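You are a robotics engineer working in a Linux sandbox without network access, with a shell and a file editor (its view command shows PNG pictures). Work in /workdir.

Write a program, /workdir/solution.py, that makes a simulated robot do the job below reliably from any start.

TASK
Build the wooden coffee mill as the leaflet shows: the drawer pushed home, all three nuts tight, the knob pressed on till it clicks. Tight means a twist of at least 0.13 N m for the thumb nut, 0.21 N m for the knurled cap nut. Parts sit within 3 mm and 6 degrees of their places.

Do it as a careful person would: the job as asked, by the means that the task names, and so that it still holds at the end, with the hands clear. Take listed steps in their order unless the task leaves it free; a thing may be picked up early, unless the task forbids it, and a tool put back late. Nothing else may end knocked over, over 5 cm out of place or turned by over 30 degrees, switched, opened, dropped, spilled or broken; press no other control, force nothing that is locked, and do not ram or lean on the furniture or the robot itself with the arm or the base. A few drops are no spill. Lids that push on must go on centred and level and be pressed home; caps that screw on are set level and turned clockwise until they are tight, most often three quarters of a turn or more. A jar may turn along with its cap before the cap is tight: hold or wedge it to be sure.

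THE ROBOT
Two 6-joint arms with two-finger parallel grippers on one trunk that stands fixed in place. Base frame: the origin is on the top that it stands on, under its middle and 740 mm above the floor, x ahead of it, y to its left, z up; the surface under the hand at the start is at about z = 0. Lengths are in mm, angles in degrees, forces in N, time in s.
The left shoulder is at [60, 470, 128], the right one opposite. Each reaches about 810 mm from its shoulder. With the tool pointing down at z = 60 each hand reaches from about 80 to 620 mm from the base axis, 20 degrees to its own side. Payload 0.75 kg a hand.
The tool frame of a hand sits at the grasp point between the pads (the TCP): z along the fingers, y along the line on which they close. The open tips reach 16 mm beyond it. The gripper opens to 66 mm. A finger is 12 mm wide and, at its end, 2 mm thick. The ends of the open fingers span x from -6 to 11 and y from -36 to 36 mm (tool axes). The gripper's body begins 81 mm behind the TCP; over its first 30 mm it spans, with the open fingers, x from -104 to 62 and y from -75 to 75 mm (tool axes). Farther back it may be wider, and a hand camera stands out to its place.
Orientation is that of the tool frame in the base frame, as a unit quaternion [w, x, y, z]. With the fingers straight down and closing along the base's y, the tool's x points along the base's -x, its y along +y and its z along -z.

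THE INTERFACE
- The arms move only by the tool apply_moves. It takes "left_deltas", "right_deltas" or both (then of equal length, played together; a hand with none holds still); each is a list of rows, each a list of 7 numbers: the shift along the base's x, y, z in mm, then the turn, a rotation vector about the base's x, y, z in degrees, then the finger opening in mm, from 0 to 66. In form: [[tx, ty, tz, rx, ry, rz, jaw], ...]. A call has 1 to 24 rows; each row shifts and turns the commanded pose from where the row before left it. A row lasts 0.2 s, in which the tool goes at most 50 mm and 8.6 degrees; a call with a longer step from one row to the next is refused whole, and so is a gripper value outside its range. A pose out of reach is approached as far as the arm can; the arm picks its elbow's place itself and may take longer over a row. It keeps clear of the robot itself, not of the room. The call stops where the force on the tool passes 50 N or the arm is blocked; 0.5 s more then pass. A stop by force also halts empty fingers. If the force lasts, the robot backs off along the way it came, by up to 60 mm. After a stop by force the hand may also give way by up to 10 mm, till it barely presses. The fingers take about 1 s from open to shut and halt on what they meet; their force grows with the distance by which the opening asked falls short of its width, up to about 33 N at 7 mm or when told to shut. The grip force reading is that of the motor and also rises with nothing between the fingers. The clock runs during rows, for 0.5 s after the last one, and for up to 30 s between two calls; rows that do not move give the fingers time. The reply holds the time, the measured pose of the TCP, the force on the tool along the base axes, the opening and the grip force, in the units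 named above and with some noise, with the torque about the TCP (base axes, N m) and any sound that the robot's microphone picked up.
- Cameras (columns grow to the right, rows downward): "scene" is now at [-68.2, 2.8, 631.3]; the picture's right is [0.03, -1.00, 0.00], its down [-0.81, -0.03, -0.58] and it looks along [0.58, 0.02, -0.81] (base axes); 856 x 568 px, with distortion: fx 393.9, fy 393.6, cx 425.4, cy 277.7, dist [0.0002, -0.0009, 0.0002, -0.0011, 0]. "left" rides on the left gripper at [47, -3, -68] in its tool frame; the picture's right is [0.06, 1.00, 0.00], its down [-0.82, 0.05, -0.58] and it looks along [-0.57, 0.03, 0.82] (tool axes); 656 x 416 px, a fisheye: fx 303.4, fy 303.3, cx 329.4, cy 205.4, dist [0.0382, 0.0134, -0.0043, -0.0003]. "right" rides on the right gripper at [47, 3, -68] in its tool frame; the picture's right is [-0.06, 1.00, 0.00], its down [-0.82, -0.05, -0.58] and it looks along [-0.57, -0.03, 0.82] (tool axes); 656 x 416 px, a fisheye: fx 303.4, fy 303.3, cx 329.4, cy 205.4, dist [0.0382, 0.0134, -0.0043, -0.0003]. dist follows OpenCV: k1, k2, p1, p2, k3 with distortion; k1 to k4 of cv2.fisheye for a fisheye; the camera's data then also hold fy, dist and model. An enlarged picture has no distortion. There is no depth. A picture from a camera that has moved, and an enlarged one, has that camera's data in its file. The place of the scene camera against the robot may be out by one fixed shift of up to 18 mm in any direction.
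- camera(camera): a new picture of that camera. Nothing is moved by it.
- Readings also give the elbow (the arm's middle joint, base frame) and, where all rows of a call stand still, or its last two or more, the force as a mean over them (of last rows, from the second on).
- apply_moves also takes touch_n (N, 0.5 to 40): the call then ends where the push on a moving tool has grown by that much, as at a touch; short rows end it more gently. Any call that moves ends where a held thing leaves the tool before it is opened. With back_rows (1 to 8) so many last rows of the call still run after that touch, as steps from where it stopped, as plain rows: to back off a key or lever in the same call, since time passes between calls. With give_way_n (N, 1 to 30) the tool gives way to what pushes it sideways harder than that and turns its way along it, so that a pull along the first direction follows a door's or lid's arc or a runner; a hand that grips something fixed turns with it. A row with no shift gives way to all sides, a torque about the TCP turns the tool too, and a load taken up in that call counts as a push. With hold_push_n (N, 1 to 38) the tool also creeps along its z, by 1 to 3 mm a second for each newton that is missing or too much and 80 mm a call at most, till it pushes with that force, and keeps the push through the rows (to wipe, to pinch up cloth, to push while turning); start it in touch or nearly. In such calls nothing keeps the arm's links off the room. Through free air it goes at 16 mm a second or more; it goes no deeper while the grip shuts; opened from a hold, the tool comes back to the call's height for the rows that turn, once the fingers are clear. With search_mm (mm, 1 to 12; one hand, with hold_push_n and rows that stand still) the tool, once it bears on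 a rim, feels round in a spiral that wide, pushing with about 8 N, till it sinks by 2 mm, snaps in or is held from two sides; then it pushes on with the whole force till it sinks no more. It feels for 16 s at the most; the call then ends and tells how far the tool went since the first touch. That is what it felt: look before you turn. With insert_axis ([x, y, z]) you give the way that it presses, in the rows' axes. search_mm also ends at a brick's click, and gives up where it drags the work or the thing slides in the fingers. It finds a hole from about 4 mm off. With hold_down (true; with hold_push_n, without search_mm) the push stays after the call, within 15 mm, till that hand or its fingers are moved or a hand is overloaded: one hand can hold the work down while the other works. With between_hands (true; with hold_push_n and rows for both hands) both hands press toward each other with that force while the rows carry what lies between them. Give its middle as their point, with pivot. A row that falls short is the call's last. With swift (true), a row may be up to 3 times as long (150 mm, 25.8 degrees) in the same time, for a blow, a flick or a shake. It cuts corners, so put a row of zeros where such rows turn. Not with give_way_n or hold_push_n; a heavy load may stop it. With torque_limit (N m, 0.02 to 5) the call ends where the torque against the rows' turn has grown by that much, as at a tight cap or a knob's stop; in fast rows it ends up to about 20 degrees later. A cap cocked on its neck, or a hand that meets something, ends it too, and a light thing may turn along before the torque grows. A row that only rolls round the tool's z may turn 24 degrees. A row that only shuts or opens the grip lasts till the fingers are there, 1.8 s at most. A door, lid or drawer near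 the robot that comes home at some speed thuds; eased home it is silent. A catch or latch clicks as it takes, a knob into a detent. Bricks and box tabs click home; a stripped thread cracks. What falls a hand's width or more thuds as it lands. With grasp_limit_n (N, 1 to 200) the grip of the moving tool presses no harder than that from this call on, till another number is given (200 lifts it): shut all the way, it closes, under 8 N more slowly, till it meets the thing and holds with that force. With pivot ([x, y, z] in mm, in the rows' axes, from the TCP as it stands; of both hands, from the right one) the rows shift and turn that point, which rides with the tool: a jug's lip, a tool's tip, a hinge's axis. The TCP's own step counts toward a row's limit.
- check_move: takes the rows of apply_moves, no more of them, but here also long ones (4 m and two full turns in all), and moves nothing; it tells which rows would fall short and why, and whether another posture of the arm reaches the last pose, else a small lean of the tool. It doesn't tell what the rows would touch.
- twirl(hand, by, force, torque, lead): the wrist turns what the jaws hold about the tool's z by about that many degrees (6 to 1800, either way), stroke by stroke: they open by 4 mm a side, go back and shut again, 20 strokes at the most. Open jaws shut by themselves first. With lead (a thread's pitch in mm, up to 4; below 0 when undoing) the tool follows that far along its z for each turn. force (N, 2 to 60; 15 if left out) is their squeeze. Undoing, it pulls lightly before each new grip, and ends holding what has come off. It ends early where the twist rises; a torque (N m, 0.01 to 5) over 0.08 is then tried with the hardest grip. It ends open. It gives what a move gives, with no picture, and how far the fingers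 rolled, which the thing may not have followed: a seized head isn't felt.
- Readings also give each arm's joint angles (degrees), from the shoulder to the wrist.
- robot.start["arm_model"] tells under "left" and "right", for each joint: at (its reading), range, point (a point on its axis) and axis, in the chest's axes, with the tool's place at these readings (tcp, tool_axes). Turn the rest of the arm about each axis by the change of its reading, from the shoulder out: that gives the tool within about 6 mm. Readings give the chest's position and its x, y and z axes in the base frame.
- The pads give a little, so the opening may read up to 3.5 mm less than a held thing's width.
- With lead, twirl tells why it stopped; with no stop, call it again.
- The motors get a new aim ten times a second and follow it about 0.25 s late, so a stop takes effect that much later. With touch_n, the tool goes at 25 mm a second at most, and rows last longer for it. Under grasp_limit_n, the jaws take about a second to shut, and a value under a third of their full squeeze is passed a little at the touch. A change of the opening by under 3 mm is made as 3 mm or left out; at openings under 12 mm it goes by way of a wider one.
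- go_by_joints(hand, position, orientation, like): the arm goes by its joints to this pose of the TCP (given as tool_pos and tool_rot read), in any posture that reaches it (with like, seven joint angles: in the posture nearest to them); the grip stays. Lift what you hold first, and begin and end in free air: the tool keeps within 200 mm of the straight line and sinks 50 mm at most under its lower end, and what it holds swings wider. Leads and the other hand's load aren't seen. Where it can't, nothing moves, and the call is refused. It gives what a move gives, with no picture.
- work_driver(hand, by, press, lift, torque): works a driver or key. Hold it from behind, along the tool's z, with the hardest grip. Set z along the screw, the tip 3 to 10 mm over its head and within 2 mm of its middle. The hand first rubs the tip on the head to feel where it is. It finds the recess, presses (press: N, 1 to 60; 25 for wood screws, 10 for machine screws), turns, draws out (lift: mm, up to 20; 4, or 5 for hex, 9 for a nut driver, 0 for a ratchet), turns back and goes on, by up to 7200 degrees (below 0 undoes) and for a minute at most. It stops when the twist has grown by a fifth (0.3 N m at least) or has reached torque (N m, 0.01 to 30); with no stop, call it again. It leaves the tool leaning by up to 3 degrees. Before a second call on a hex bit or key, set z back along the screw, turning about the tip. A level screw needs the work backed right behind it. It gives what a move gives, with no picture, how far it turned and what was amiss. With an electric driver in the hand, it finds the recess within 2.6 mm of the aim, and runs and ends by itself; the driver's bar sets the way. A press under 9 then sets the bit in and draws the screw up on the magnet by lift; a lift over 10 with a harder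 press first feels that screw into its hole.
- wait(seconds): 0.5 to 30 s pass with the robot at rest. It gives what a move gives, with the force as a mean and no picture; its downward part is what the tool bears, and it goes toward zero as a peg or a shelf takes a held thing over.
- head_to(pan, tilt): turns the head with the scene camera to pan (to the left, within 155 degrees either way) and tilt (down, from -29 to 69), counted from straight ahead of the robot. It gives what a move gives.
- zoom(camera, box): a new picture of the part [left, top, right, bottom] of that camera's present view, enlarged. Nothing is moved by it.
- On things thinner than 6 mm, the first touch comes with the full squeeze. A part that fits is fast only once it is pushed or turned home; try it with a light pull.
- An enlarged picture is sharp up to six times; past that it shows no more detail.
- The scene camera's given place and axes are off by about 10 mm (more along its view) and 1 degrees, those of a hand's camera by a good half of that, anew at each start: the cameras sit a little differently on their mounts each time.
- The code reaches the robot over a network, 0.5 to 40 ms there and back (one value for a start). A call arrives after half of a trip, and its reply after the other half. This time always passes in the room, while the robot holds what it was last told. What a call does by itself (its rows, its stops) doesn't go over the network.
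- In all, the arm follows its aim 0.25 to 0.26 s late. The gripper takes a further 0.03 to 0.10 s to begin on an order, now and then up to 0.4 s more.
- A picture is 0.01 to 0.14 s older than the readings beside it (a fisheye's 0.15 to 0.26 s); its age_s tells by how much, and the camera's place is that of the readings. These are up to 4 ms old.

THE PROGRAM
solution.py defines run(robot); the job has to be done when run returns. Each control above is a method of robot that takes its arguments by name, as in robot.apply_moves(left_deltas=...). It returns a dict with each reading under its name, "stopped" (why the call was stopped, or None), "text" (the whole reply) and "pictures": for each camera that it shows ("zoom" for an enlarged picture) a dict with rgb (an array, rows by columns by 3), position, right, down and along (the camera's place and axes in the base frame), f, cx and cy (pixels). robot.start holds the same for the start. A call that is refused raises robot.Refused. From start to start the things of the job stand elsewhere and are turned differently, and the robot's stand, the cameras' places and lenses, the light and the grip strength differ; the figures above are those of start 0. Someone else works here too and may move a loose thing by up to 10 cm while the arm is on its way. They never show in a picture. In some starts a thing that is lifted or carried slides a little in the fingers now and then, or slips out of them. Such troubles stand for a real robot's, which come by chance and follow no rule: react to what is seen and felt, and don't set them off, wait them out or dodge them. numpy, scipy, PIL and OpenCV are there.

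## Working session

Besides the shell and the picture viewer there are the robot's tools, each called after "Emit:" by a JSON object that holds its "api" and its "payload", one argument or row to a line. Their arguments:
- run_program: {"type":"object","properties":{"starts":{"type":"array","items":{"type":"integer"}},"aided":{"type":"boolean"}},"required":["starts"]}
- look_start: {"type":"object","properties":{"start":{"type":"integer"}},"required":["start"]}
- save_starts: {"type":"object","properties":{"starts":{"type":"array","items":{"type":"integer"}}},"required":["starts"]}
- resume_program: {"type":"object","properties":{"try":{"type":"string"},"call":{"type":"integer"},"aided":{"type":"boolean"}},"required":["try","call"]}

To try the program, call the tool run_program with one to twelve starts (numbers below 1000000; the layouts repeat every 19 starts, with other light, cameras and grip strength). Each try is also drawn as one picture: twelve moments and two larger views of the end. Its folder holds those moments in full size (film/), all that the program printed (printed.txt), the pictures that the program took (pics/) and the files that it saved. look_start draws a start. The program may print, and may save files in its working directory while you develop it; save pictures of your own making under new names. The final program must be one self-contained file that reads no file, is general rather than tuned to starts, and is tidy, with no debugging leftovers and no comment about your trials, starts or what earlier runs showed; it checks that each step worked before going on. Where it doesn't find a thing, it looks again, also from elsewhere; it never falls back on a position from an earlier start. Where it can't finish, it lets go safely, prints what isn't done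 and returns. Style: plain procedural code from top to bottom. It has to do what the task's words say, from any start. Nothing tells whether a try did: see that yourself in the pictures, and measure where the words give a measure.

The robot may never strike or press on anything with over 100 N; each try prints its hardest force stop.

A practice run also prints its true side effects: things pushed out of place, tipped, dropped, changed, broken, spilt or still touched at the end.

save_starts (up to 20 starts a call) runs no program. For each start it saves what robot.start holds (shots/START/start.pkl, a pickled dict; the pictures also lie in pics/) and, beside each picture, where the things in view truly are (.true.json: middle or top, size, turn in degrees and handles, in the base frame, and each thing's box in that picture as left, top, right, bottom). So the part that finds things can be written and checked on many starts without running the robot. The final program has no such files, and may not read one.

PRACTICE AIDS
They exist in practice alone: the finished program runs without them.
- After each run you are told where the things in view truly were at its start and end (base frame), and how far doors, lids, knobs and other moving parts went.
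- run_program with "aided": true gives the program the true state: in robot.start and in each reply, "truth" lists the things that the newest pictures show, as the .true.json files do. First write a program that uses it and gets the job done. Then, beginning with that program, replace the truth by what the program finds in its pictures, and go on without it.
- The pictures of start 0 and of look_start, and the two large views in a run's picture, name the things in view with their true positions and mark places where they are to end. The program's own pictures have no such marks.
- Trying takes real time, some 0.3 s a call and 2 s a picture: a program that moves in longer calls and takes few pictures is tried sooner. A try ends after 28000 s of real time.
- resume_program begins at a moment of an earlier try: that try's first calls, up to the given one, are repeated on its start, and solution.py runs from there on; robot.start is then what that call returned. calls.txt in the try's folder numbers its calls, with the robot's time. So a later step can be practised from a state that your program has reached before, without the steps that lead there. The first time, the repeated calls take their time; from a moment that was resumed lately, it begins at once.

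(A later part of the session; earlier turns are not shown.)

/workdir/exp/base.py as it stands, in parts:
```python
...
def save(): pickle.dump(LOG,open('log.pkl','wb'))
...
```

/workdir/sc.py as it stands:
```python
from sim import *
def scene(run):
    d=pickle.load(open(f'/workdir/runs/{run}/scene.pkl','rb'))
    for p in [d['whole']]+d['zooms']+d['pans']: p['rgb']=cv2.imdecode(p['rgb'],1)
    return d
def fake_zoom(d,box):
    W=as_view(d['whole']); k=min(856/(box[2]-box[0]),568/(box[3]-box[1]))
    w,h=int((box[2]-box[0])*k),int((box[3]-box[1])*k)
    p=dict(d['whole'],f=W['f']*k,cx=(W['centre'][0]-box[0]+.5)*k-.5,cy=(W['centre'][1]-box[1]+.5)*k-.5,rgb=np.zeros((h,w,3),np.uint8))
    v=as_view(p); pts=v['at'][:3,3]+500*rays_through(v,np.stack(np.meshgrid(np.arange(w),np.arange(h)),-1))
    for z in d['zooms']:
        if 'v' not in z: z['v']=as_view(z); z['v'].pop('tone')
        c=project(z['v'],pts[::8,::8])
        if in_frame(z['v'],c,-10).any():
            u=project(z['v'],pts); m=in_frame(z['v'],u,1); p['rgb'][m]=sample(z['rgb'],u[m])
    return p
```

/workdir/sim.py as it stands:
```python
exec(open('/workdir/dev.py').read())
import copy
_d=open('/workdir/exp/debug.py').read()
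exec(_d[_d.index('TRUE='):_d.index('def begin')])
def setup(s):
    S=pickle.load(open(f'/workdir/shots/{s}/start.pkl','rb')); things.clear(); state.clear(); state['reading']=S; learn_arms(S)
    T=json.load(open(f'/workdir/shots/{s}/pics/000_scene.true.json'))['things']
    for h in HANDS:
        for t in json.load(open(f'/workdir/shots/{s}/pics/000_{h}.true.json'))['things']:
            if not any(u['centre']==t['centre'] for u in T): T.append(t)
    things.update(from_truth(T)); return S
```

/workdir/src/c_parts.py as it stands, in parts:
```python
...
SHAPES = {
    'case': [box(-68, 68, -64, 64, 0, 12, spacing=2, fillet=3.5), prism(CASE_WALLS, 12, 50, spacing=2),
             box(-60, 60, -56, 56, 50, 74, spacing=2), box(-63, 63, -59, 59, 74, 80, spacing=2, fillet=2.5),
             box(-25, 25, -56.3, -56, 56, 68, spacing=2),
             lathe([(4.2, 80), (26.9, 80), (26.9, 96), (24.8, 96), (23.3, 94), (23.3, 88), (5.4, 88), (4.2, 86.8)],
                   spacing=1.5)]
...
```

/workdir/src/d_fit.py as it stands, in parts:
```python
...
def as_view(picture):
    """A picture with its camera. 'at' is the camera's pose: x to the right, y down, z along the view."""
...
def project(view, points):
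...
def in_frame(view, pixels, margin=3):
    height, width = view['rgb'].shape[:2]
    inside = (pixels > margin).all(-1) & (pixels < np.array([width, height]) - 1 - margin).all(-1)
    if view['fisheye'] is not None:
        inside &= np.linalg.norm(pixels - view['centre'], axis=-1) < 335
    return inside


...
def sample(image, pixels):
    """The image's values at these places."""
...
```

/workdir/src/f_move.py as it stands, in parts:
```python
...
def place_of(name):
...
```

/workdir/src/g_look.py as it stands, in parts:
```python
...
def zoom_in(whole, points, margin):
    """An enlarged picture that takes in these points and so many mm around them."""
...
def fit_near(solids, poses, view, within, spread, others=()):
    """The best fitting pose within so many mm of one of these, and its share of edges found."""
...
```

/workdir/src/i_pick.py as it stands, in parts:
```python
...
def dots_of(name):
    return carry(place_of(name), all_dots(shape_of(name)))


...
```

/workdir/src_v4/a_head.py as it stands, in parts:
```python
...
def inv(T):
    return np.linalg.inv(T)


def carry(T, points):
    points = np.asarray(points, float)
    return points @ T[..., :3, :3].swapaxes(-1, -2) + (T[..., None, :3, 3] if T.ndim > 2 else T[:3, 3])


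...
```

View /workdir/m.png

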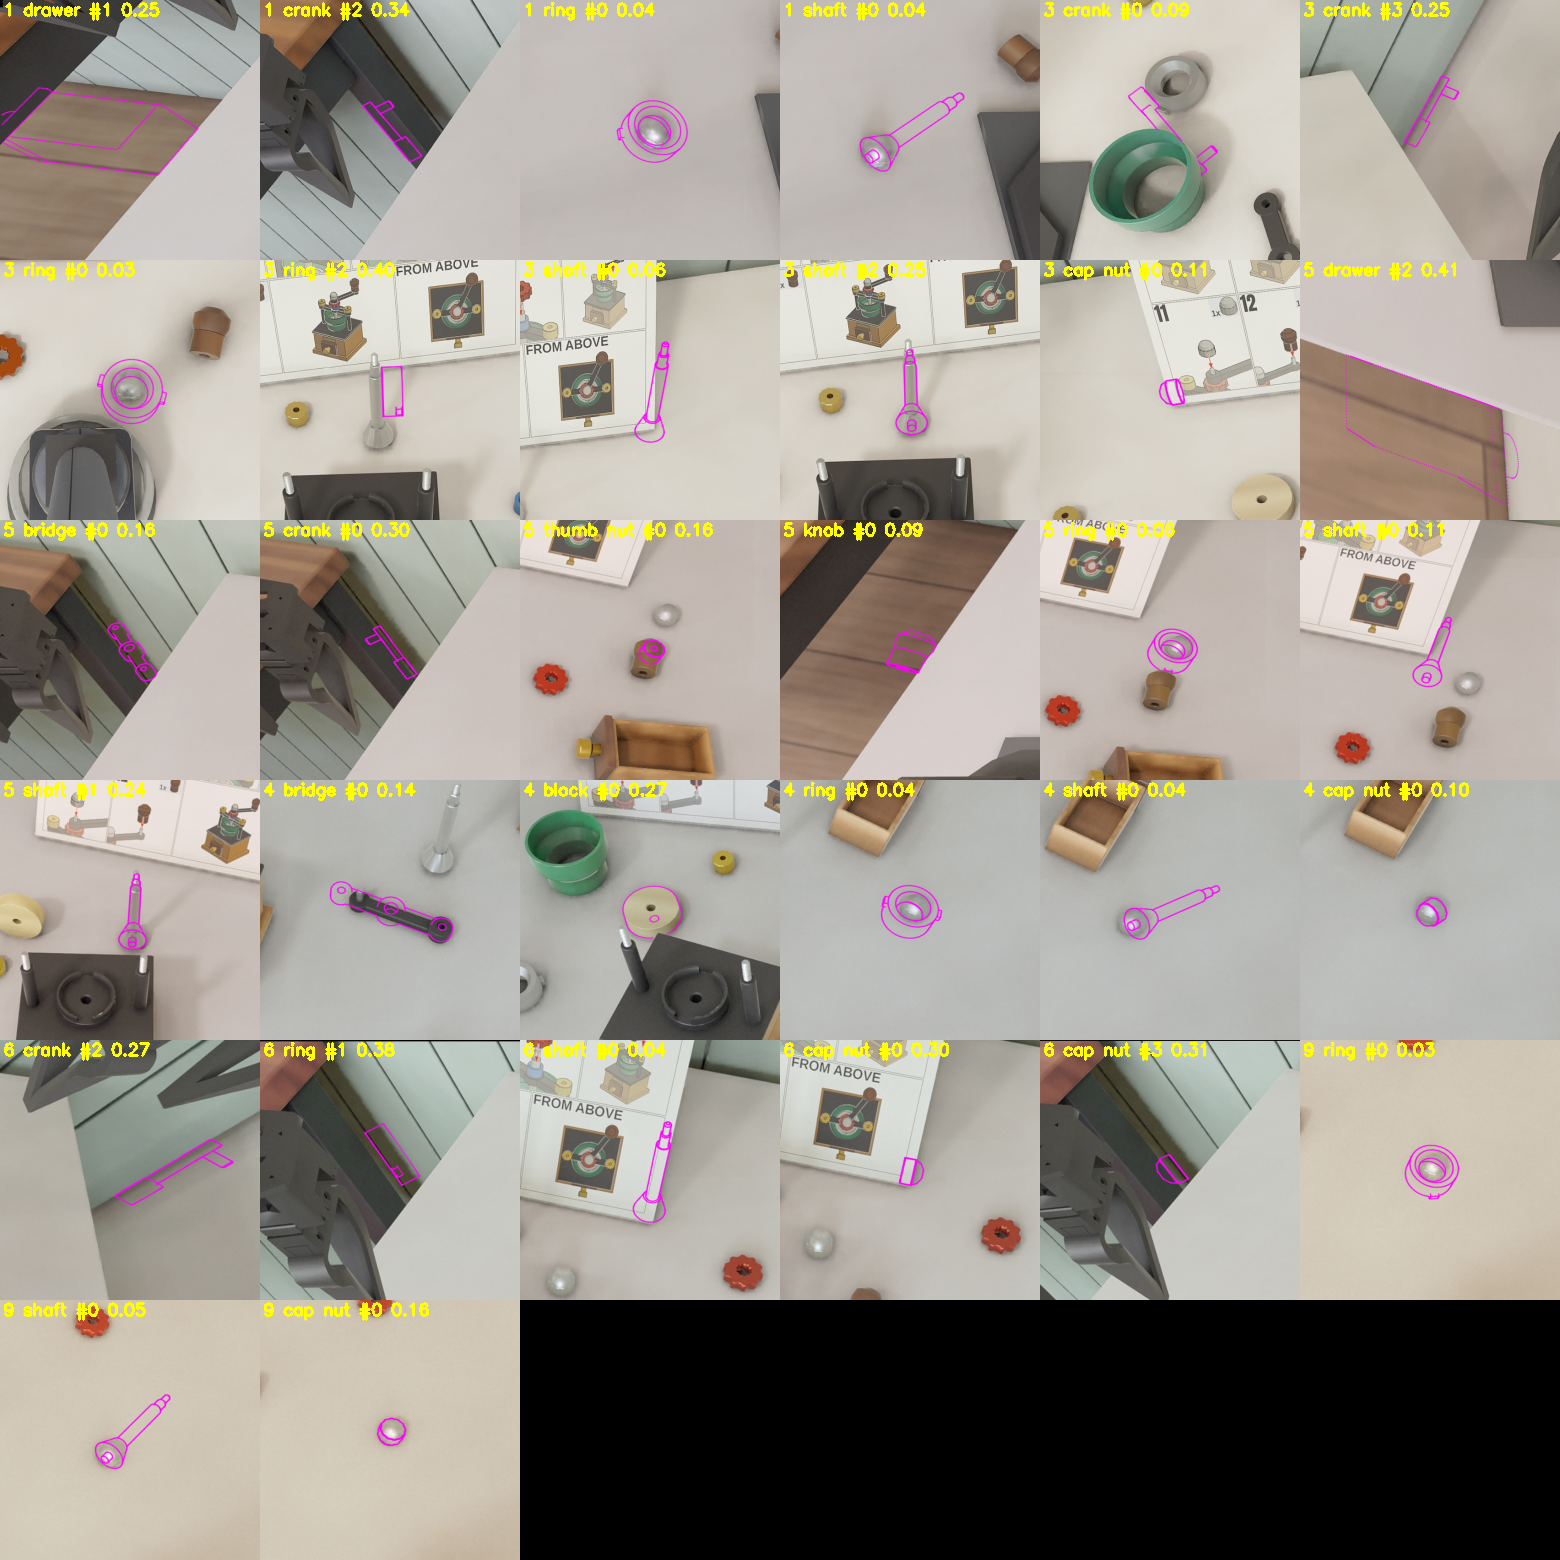

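```bash
cd /workdir && cat > an24.py <<'E'
from sc import *
import sim
acc=[]
for s in range(19):
    S=setup(s)
    if 'leaflet' not in things: continue
    W=dict(as_view(S['pictures']['scene']),camera='scene')
    if not in_frame(W,project(W,dots_of('leaflet'))).all(): continue
    at,sh=fit_near(SHAPES['case'],[place_of('case')],W,50,(30,30,30,3,3,5)); W['at']=place_of('case')@inv(at)@W['at']
    T=place_of('leaflet')@SHAPES['leaflet'][0]['at']; g=np.stack(np.meshgrid(np.arange(-240,240,1.)+.5,np.arange(330,-30,-1.)-.5),-1)
    acc.append(sample(W['tone'].mean(2),project(W,carry(T,np.dstack([g,0*g[...,0]])))))
d=scene('029_start5'); setup(5); W=dict(as_view(d['whole']),camera='scene'); sim.ask=lambda c,camera,box: dict(pictures=dict(zoom=fake_zoom(d,box)))
at,sh=fit_near(SHAPES['case'],[place_of('case')],zoom_in(W,dots_of('case'),50),50,(30,30,30,3,3,5)); W['at']=place_of('case')@inv(at)@W['at']
T=place_of('leaflet')@SHAPES['leaflet'][0]['at']; v=zoom_in(W,dots_of('leaflet'),40)
im=sample(v['tone'].mean(2),project(v,carry(T,np.dstack([g,0*g[...,0]]))))
Image.fromarray((im**2).clip(0,255).astype(np.uint8)).resize((960,720)).save('m.png'); np.save('leaf.npy',im)
E
python3 an24.py
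```

```text
(no output)
```

View /workdir/m.png

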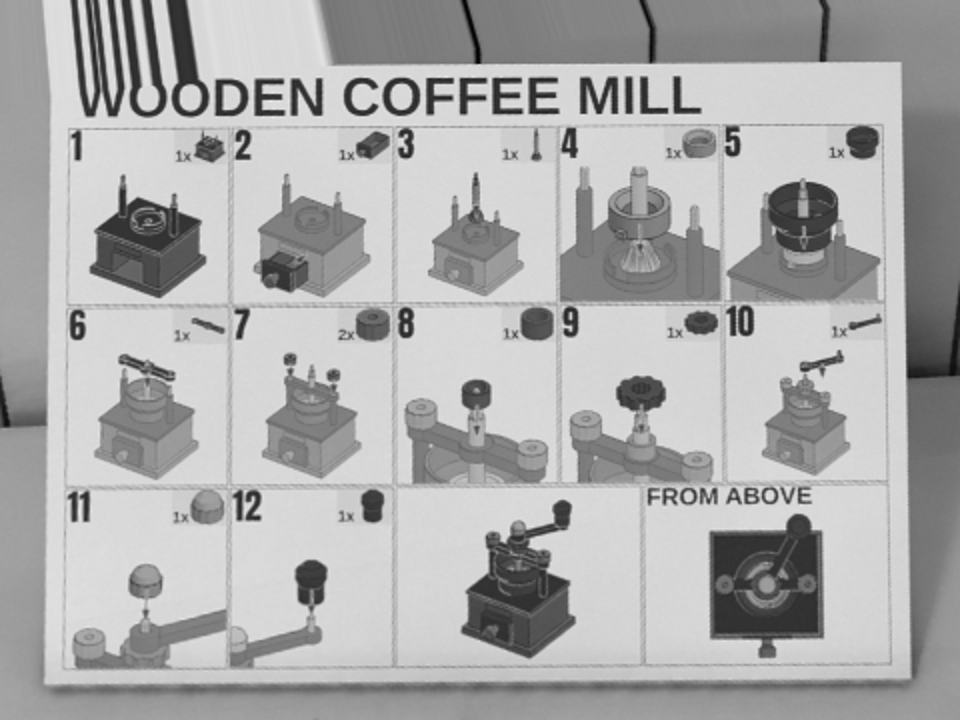

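```bash
cd /workdir && ls && wc -l src/* exp/*
```

```text
an1.py
an10.py
an11.py
an12.py
an13.py
an14.py
an15.py
an16.py
an17.py
an18.py
an19.py
an2.py
an20.py
an21.py
an22.py
an23.py
an24.py
an3.py
an4.py
an8.py
an9.py
build.sh
dev.py
dump.py
ed.py
exp
g1.py
g10.py
g11.py
g12.py
g13.py
g2.py
g3.py
g4.py
g5.py
g6.py
g7.py
g8.py
g9.py
ims1.pkl
ims4.pkl
k1.py
kin.py
kin5.pkl
leaf.npy
lv.py
m.png
m2.png
m3.png
m4.png
mont.py
o1.txt
o2.txt
pics
runs
sc.py
shots
sim.py
solution.py
src
src_v4
start0
    76 src/a_head.py
   183 src/b_shapes.py
    96 src/c_parts.py
   144 src/d_fit.py
   170 src/e_arm.py
   154 src/f_move.py
   166 src/g_look.py
   123 src/h_plan.py
    96 src/h_spots.py
   120 src/h_zfind.py
    94 src/i_pick.py
   223 src/j_seat.py
   148 src/k_nuts.py
    18 src/l_place.py
    80 exp/base.py
    79 exp/debug.py
     7 exp/e10.py
    18 exp/e11.py
     5 exp/e12.py
    21 exp/e13.py
    24 exp/e14.py
    16 exp/e15.py
     7 exp/e16.py
    13 exp/e17.py
    25 exp/e18.py
    12 exp/e19.py
    33 exp/e2.py
    16 exp/e20.py
     8 exp/e21.py
    13 exp/e22.py
    15 exp/e23.py
    14 exp/e24.py
    14 exp/e25.py
    30 exp/e3.py
    42 exp/e4.py
    17 exp/e5.py
    23 exp/e6.py
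    18 exp/e7.py
     8 exp/e8.py
    10 exp/e9.py
  2379 total
```

```bash
cd /workdir && cat src/a_head.py src/b_shapes.py src/c_parts.py
```

```text
import cv2
import numpy as np
from scipy import ndimage, optimize
from scipy.spatial.transform import Rotation

X, Y, Z = np.eye(3)


# ---------------------------------------------------------------- poses (4 x 4 matrices; mm and degrees)

def unit(v):
    v = np.asarray(v, float)
    return v / (np.linalg.norm(v, axis=-1, keepdims=True) + 1e-12)


def pose(place=(0, 0, 0), turn=(0, 0, 0)):
    T = np.eye(4)
    T[:3, :3] = Rotation.from_rotvec(np.array(turn, float), degrees=True).as_matrix()
    T[:3, 3] = place
    return T


def flat(x, y, z, yaw=0.0):
    return pose((x, y, z), (0, 0, yaw))


def inv(T):
    return np.linalg.inv(T)


def carry(T, points):
    points = np.asarray(points, float)
    return points @ T[..., :3, :3].swapaxes(-1, -2) + (T[..., None, :3, 3] if T.ndim > 2 else T[:3, 3])


def nudge(T, step):
    """T shifted by step[:3] and turned about its own origin by the rotation vector step[3:]."""
    out = pose(turn=step[3:]) @ T
    out[:3, 3] = T[:3, 3] + step[:3]
    return out


def gap(A, B):
    """The step that nudges A onto B."""
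    turn = Rotation.from_matrix(B[:3, :3] @ A[:3, :3].T).as_rotvec(degrees=True)
    return np.r_[B[:3, 3] - A[:3, 3], turn]


def lifted(T, height):
    return pose((0, 0, height)) @ T


def yaw_of(T):
    return np.degrees(np.arctan2(T[1, 0] - T[0, 1], T[0, 0] + T[1, 1]))


def tilt_of(T):
    return np.degrees(np.arccos(np.clip(T[2, 2], -1, 1)))


def wrap(angle, period=360.0):
    return (angle + period / 2) % period - period / 2


def heading(angle):
    a = np.radians(angle)
    return np.stack([np.cos(a), np.sin(a), 0 * a], -1)


def bearing(v):
    return np.degrees(np.arctan2(v[1], v[0]))


def size(v):
    return float(np.linalg.norm(v))


# ---------------------------------------------------------------- solids, their edges, and what hides them
# An edge point is a row of 13 numbers: place, tangent, the normals of the two faces that meet, fillet radius.

SMOOTH = 0.6  # an edge with this fillet or more shows only as an outline


def section(outline, holes=()):
    """A flat shape as a grid of distances from its outline, below zero inside."""
    low = outline.min(0) - 1
    cell = max(0.15, np.ptp(outline, axis=0).max() / 500)
    mask = np.zeros(np.ceil((outline.max(0) + 1 - low) / cell).astype(int)[::-1] + 1, np.uint8)
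    for shape, value in [(outline, 1)] + [(hole, 0) for hole in holes]:
        cv2.fillPoly(mask, [np.round((shape - low) / cell * 16).astype(np.int32)], value, shift=4)
    outside, inside = (cv2.distanceTransform(m, cv2.DIST_L2, 5) for m in (1 - mask, mask))
    return (outside - inside + 1) * cell, low, cell


def solid(edges, at, spacing, **shape):
    edges = np.vstack(edges)
    dots = edges[::max(1, round(3 / spacing)), :3]
    return dict(edges=edges, at=at, spacing=spacing, dots=dots, **shape)


def straight_edge(a, b, face1, face2, fillet, spacing):
    n = int(size(b - a) / spacing + 0.63)
    points = a + (np.arange(n)[:, None] + 0.5) / max(n, 1) * (b - a)
    return np.hstack([points, np.tile(np.r_[unit(b - a), face1, face2, fillet], (n, 1))])


def side_normals(shape):
    """The outward normal of each side of a counter-clockwise shape."""
    sides = unit(np.roll(shape, -1, 0) - shape)
    return np.c_[sides[:, 1], -sides[:, 0]]


def polygon(radii, count, start=0.0, at=(0, 0)):
    """Corners round a point; the radii repeat count times."""
    radii = np.tile(radii, count)
    return heading(start + np.arange(len(radii)) * 360 / len(radii))[:, :2] * radii[:, None] + at


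def lathe(corners, at=np.eye(4), spacing=1.0):
    """A turned solid from its corners (radius, height and, if any, fillet), counter-clockwise."""
    corners = np.array([(*corner, 0)[:3] for corner in corners], float)
    profile, normals, edges = corners[:, :2], side_normals(corners[:, :2]), []
    for i, (r, z, fillet) in enumerate(corners):
        if r > 0:
            n = max(10, int(2 * np.pi * r / spacing + 0.63))
            out = heading(np.arange(n) * 360 / n)
            faces = [out * nr + Z * nz for nr, nz in (normals[i - 1], normals[i])]
            edges.append(np.hstack([out * r + Z * z, np.cross(Z, out), *faces, np.full((n, 1), fillet)]))
    radius = profile[:, 0].max()
    return solid(edges, at, spacing, profile=profile, bevel=0.0,
                 section=section(np.where(profile[:, :1] > 0, profile, profile - [1, 0])),
                 low=np.array([-radius, -radius, profile[:, 1].min()]),
                 high=np.array([radius, radius, profile[:, 1].max()]))


def prism(outline, z0, z1, at=np.eye(4), holes=(), fillet=0.0, bevel=0.0, spacing=1.0):
    """An upright solid on a counter-clockwise outline; a bevel cuts its upper and lower edges."""
    outline, holes, edges = np.array(outline, float), [np.array(hole, float)[::-1] for hole in holes], []
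    for shape in [outline] + holes:
        normals = np.pad(side_normals(shape), ((0, 0), (0, 1)))
        before = np.roll(normals, 1, 0)
        bend = (normals * before).sum(1, keepdims=True)
        full = np.pad(shape, ((0, 0), (0, 1)))
        cut = full - bevel * (normals + before) / (1 + bend)
        for i, normal in enumerate(normals):
            j = (i + 1) % len(shape)
            for z, up in ((z0, -Z), (z1, Z)):
                slope = unit(normal + up) if bevel else normal
                edges.append(straight_edge(cut[i] + z * Z, cut[j] + z * Z, slope, up, fillet, spacing))
                if bevel:
                    level = z * Z - bevel * up
                    edges.append(straight_edge(full[i] + level, full[j] + level, normal, slope, 0, spacing))
            edges.append(straight_edge(full[i] + (z0 + bevel) * Z, full[i] + (z1 - bevel) * Z, before[i], normal,
                                       fillet if bend[i] < 0.3 else SMOOTH, spacing))
    return solid(edges, at, spacing, section=section(outline, holes), bevel=bevel,
                 low=np.r_[outline.min(0), z0], high=np.r_[outline.max(0), z1])


def rectangle(x0, x1, y0, y1):
    return [(x0, y0), (x1, y0), (x1, y1), (x0, y1)]


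def box(x0, x1, y0, y1, z0, z1, **options):
    return prism(rectangle(x0, x1, y0, y1), z0, z1, **options)


def placed(solids, T):
    return [dict(body, at=T @ body['at']) for body in solids]


def distance(body, points):
    """How far points, given in a solid's own frame, are from it; below zero inside."""
    field, low, cell = body['section']
    turned = 'profile' in body
    plane = np.stack([np.hypot(points[..., 0], points[..., 1]), points[..., 2]], -1) if turned else points[..., :2]
    grid = (plane - low) / cell
    near = np.clip(np.round(grid), 0, np.array(field.shape[::-1]) - 1)
    flat_way = field[near[..., 1].astype(int), near[..., 0].astype(int)]
    flat_way = np.where(flat_way > 0, np.hypot(flat_way, np.linalg.norm(grid - near, axis=-1) * cell), flat_way)
    if turned:
        return flat_way
    up = np.maximum(body['low'][2] - points[..., 2], points[..., 2] - body['high'][2])
    return np.where((flat_way > 0) & (up > 0), np.hypot(flat_way, up), np.maximum(flat_way, up))


def clearance(solids, poses, others, enough=25.0):
    """For each pose of the solids, how far they stay from the others, up to what is enough."""
    room = np.full(len(poses), enough)
    middles = np.array([carry(other['at'], (other['low'] + other['high']) / 2) for other in others])
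    radii = np.array([size(other['high'] - other['low']) / 2 for other in others])
    for body in solids:
        at, radius = poses @ body['at'], size(body['high'] - body['low']) / 2
        middle = carry(at, [(body['low'] + body['high']) / 2])
        close = np.linalg.norm(middle - middles, axis=-1) < radius + radii + enough
        for k in np.flatnonzero(close.any(0)):
            other, which = others[k], np.flatnonzero(close[:, k] & (room > -3))
            which = which[distance(other, carry(inv(other['at']), middle[which, 0])) < radius + room[which]]
            if len(which):
                between = inv(other['at']) @ at[which]
                room[which] = np.minimum.reduce([room[which], distance(other, carry(between, body['dots'])).min(1),
                                                 distance(body, carry(inv(between), other['dots'])).min(1)])
    return room


def all_dots(solids):
    return np.vstack([carry(body['at'], body['dots']) for body in solids])


def flanks(body, eye):
    """The lines along which a turned solid curves out of sight."""
    lines = []
    profile = body['profile']
    for (r0, z0), (r1, z1) in zip(profile, np.roll(profile, -1, 0)):
        if z1 - z0 > 0.01 and r0 + r1 > 0:
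            c = (r0 + (r1 - r0) / (z1 - z0) * (eye[2] - z0)) / (size(eye[:2]) + 1e-9)
            if abs(c) < 0.99:
                for side in (-1, 1):
                    out = heading(bearing(eye) + side * np.degrees(np.arccos(c)))
                    lines.append(straight_edge(out * r0 + Z * z0, out * r1 + Z * z1, unit(eye), -unit(eye), 0,
                                               body['spacing']))
    return lines


def edge_points(solids, eye):
    """For each edge point: its corner, where it shows on its fillet, its tangent, and whether it can show."""
    out = []
    for body in solids:
        at = body['at']
        own_eye = carry(inv(at), eye)
        rows = np.vstack([body['edges']] + (flanks(body, own_eye) if 'profile' in body and 'plain' not in body else []))
        corner, tangent, face1, face2, fillet = np.split(rows, [3, 6, 9, 12], 1)
        sight = own_eye - corner
        front1, front2 = (face1 * sight).sum(1) > 0, (face2 * sight).sum(1) > 0
        graze = unit(np.cross(tangent, sight))
        graze *= np.sign((graze * (face1 + face2)).sum(1, keepdims=True))
        inset = (face1 + face2) / np.maximum(1 + (face1 * face2).sum(1, keepdims=True), 0.1)
        shown = corner + fillet * (np.where((front1 != front2)[:, None], graze, unit(face1 + face2)) - inset)
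        shows = (front1 != front2) | (front1 & (fillet[:, 0] < SMOOTH))
        out.append((carry(at, corner), carry(at, shown), tangent @ at[:3, :3].T, shows))
    return [np.concatenate(column) for column in zip(*out)]


def hidden(solids, points, eye):
    """Which of the points have a solid between them and the eye."""
    out = np.zeros(len(points), bool)
    for body in solids:
        back = inv(body['at'])
        start = carry(back, points)
        way = carry(back, eye) - start
        way[np.abs(way) < 1e-9] = 1e-9
        a, b = (body['low'] + 0.15 - start) / way, (body['high'] - 0.15 - start) / way
        enter, leave = np.maximum(np.minimum(a, b).max(1), 0), np.minimum(np.maximum(a, b).min(1), 1)
        rays = np.flatnonzero((leave > enter) & ~out)
        if len(rays):
            share = enter[rays, None] + (leave - enter)[rays, None] * np.linspace(0, 1, 28)
            depth = distance(body, start[rays, None] + share[..., None] * way[rays, None])
            out[rays] = depth.min(1) < -0.12 - 0.3 * body['bevel']
    return out

# ---------------------------------------------------------------- the mill's parts, the other things, the hand
# A part's own frame lies on its axis, at its underside, as it sits in the mill. The case's front faces its -y.

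def plain(body, bore=0.0):
    """A solid whose edges don't show, but for those of a bore within this radius."""
    return dict(body, edges=body['edges'][np.hypot(*body['edges'][:, :2].T) < bore], plain=True)


POSTS = (-50, 50)
CRANK_ARM = 80.0
CASE_WALLS = [(-60, -56), (-30.6, -56), (-28.8, -53), (-28.8, 40), (28.8, 40), (28.8, -53), (30.6, -56), (60, -56),
              (60, 56), (-60, 56)]
COGS = polygon([18, 18, 15.9, 15.9], 10, -4.5)
SHAPES = {
    'case': [box(-68, 68, -64, 64, 0, 12, spacing=2, fillet=3.5), prism(CASE_WALLS, 12, 50, spacing=2),
             box(-60, 60, -56, 56, 50, 74, spacing=2), box(-63, 63, -59, 59, 74, 80, spacing=2, fillet=2.5),
             box(-25, 25, -56.3, -56, 56, 68, spacing=2),
             lathe([(4.2, 80), (26.9, 80), (26.9, 96), (24.8, 96), (23.3, 94), (23.3, 88), (5.4, 88), (4.2, 86.8)],
                   spacing=1.5)]
    + [lathe([(0, 80), (5.9, 80), (5.9, 136, 1), (2.9, 136), (2.9, 154.7), (1.6, 156), (0, 156)], flat(x, 0, 0))
       for x in POSTS],
    'drawer': [prism(rectangle(-28, 28, 0, 94), 0, 36.2, holes=[rectangle(-24.3, 24.3, 3.5, 90.3)], fillet=1.2,
                     spacing=1.5),
               plain(box(-27, 27, 1, 93, 0, 4, spacing=3)), box(-29, 29, -8, 0, 0, 40.2, fillet=1.5, spacing=1.5),
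               lathe([(0, 8), (5.8, 8), (5.8, 16.7), (9.7, 19, 0.6), (9.7, 30.1, 1.5), (0, 30.1)],
                     pose((0, 0, 20.3), (90, 0, 0)))],
    'shaft': [lathe([(0, 0), (4, 0), (4, 7), (15, 7), (8, 25), (6, 25), (6, 87.6), (5.55, 88.1), (0, 88.1)]),
              prism(polygon([4.68], 6, 30), 86, 100.1, bevel=0.84, spacing=0.7),
              lathe([(0, 100), (2.95, 100), (2.95, 109.6), (1.6, 111), (0, 111)], spacing=0.7)],
    'ring': [lathe([(16, 0), (22.95, 0), (22.95, 18.9), (17.95, 18.9), (12.75, 11.85)])]
    + [box(-4.05, 4.05, a, b, 1, 6.6, fillet=0.5) for a, b in ((22, 26.1), (-26.1, -22))],
    'hopper': [lathe([(27.45, 0), (30.8, 0), (30.8, 19.4), (38.8, 29.3), (38.8, 49.3, 0.8), (35.6, 49.3), (35.6, 29.4),
                      (27.45, 19.3)], spacing=1.5)],
    'bridge': [lathe([(6.3, 0), (12.95, 0, 0.8), (12.95, 10.1, 0.8), (6.3, 10.1)])]
    + [lathe([(3.5, 0), (9.95, 0, 0.8), (9.95, 10.1, 0.8), (3.5, 10.1)], flat(x, 0, 0)) for x in POSTS]
    + [box(a, b, -6.7, 6.7, 0, 9.7, fillet=0.8) for a, b in ((-44, -9), (9, 44))],
    'thumb nut': [prism(polygon([11.5, 11.18, 10.83, 11.18], 12), 0, 13.1, bevel=0.5, spacing=0.7),
                  plain(lathe([(3.23, 0), (5, 0), (5, 13.1), (3.23, 13.1)], spacing=0.5), 4)],
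    'collar': [lathe([(6.4, 1), (7.4, 0), (9.9, 0), (10.4, 0.5), (10.4, 12.5), (9.9, 13), (7.4, 13), (6.4, 12)],
                     spacing=0.7)],
    'wheel': [prism(COGS, 0, 9, holes=[COGS * 0.36], bevel=0.5, spacing=0.7)],
    'crank': [lathe([(6, 0, 1), (10.95, 0, 1), (10.95, 13.2, 1), (6, 13.2, 1)]),
              plain(prism(polygon([7.5], 6, 30), 0, 13.2, holes=[polygon([4.85], 6, 30)], spacing=0.7), 5.2),
              box(10, 78, -5.85, 5.85, 0.5, 8.9, fillet=1.5),
              lathe([(0, 0.3), (9.9, 0.3, 1), (9.9, 9, 1), (3.5, 9), (3.5, 24.2), (2.5, 25.2), (0, 25.2)],
                    flat(CRANK_ARM, 0, 0), spacing=0.7)],
    'cap nut': [prism(polygon([12.1, 11.78, 11.4, 11.78], 12), 0, 11, bevel=0.5, spacing=0.7),
                lathe([(0, 11), (11.15, 11), (9.15, 15.9, SMOOTH), (3.9, 19.3, SMOOTH), (0, 19.4)], spacing=0.7)],
    'knob': [lathe([(3.8, 17), (3.8, 1), (4.8, 0), (11.8, 0), (12.4, 0.6), (12.4, 18), (14.8, 25.2, 3), (14.8, 32.1),
                    (8.9, 38.2), (0, 38.2), (0, 17)])],
    'block': [lathe([(4.3, 0), (27, 0, 0.6), (27, 16, 0.6), (4.3, 16)], spacing=1.5)],
    'leaflet': [box(-215, 215, 0, 308, -5, 0, at=pose(turn=(63, 0, 0)), spacing=4)],
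}

# The straight edges of the finger on the tool's +y side, with its pad at y = 0.
FINGER_EDGES = np.array([
    [(7.65, -0.11, 16.25), (-2.23, -0.11, 15.8)], [(7.65, -0.11, 16.25), (15.09, 4.05, -23.44)],
    [(-2.23, -0.11, 15.8), (-24.7, 6.13, -45.3)], [(7.65, 1.62, 16.25), (15.17, 19.66, -23.44)],
    [(1.24, 1.62, -0.7), (4.9, 3.7, -20.55)], [(1.24, 1.62, -0.7), (-3.49, 3.7, -20.94)]])
TIP = np.array([2.7, 0, 16.0])


def finger_solids(side):
    """One finger as wedges that widen toward its root, with its pad at y = 0."""
    wedges = []
    for near, far, x0, x1 in ((0, 4, -3.5, 8.3), (4, 12, -6.5, 10), (12, 24, -11, 12.5), (24, 42, -18, 16),
                              (42, 62, -25, 20), (62, 97, -35, 30)):
        back = [min(1.8 + 0.45 * v, 42) for v in (near, far)]
        outline = [(0, 16 - far), (back[1], 16 - far), (back[0], 16 - near), (0, 16 - near)]
        outline = [(side * y, z) for y, z in outline][::side]
        wedges.append(prism(outline, x0, x1, at=pose(turn=120 * unit([1, 1, 1])), spacing=3 + far / 20))
    return wedges


def finger_screen(side):
    """A plate through one finger that hides from the hand's camera what that finger hides."""
    back, far = (a + (b - a) * 80 / (a[2] - b[2]) for a, b in FINGER_EDGES[[3, 2]] * [1, side, 1])
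    corners = np.array([(8.3, 0.3 * side, 16.8), back + X, far - X, (-2.9, -0.5 * side, 16.6)])
    at = pose(corners[0])
    normal = unit(np.cross(back - corners[0], far - corners[0]))
    at[:3, :3] = np.array([unit(back - corners[0]), np.cross(normal, unit(back - corners[0])), normal]).T
    return prism(carry(inv(at), corners)[:, :2], -0.4, 0.4, at=at, spacing=10)


FINGERS = {side: finger_solids(side) for side in (-1, 1)}
SCREENS = {side: [finger_screen(side)] for side in (-1, 1)}
PALM = [box(-36, 36, -78, 78, -135, -81, spacing=8), box(-108, -36, -30, 30, -165, -81, spacing=10),
        box(34, 66, -18, 18, -110, -56, spacing=6), lathe([(0, -245), (48, -245), (48, -135), (0, -135)], spacing=15)]


def pair(fingers, opening):
    return [body for side in (-1, 1) for body in placed(fingers[side], pose((0, side * opening / 2, 0)))]


def hand_solids(opening):
    return pair(FINGERS, opening) + PALM
```

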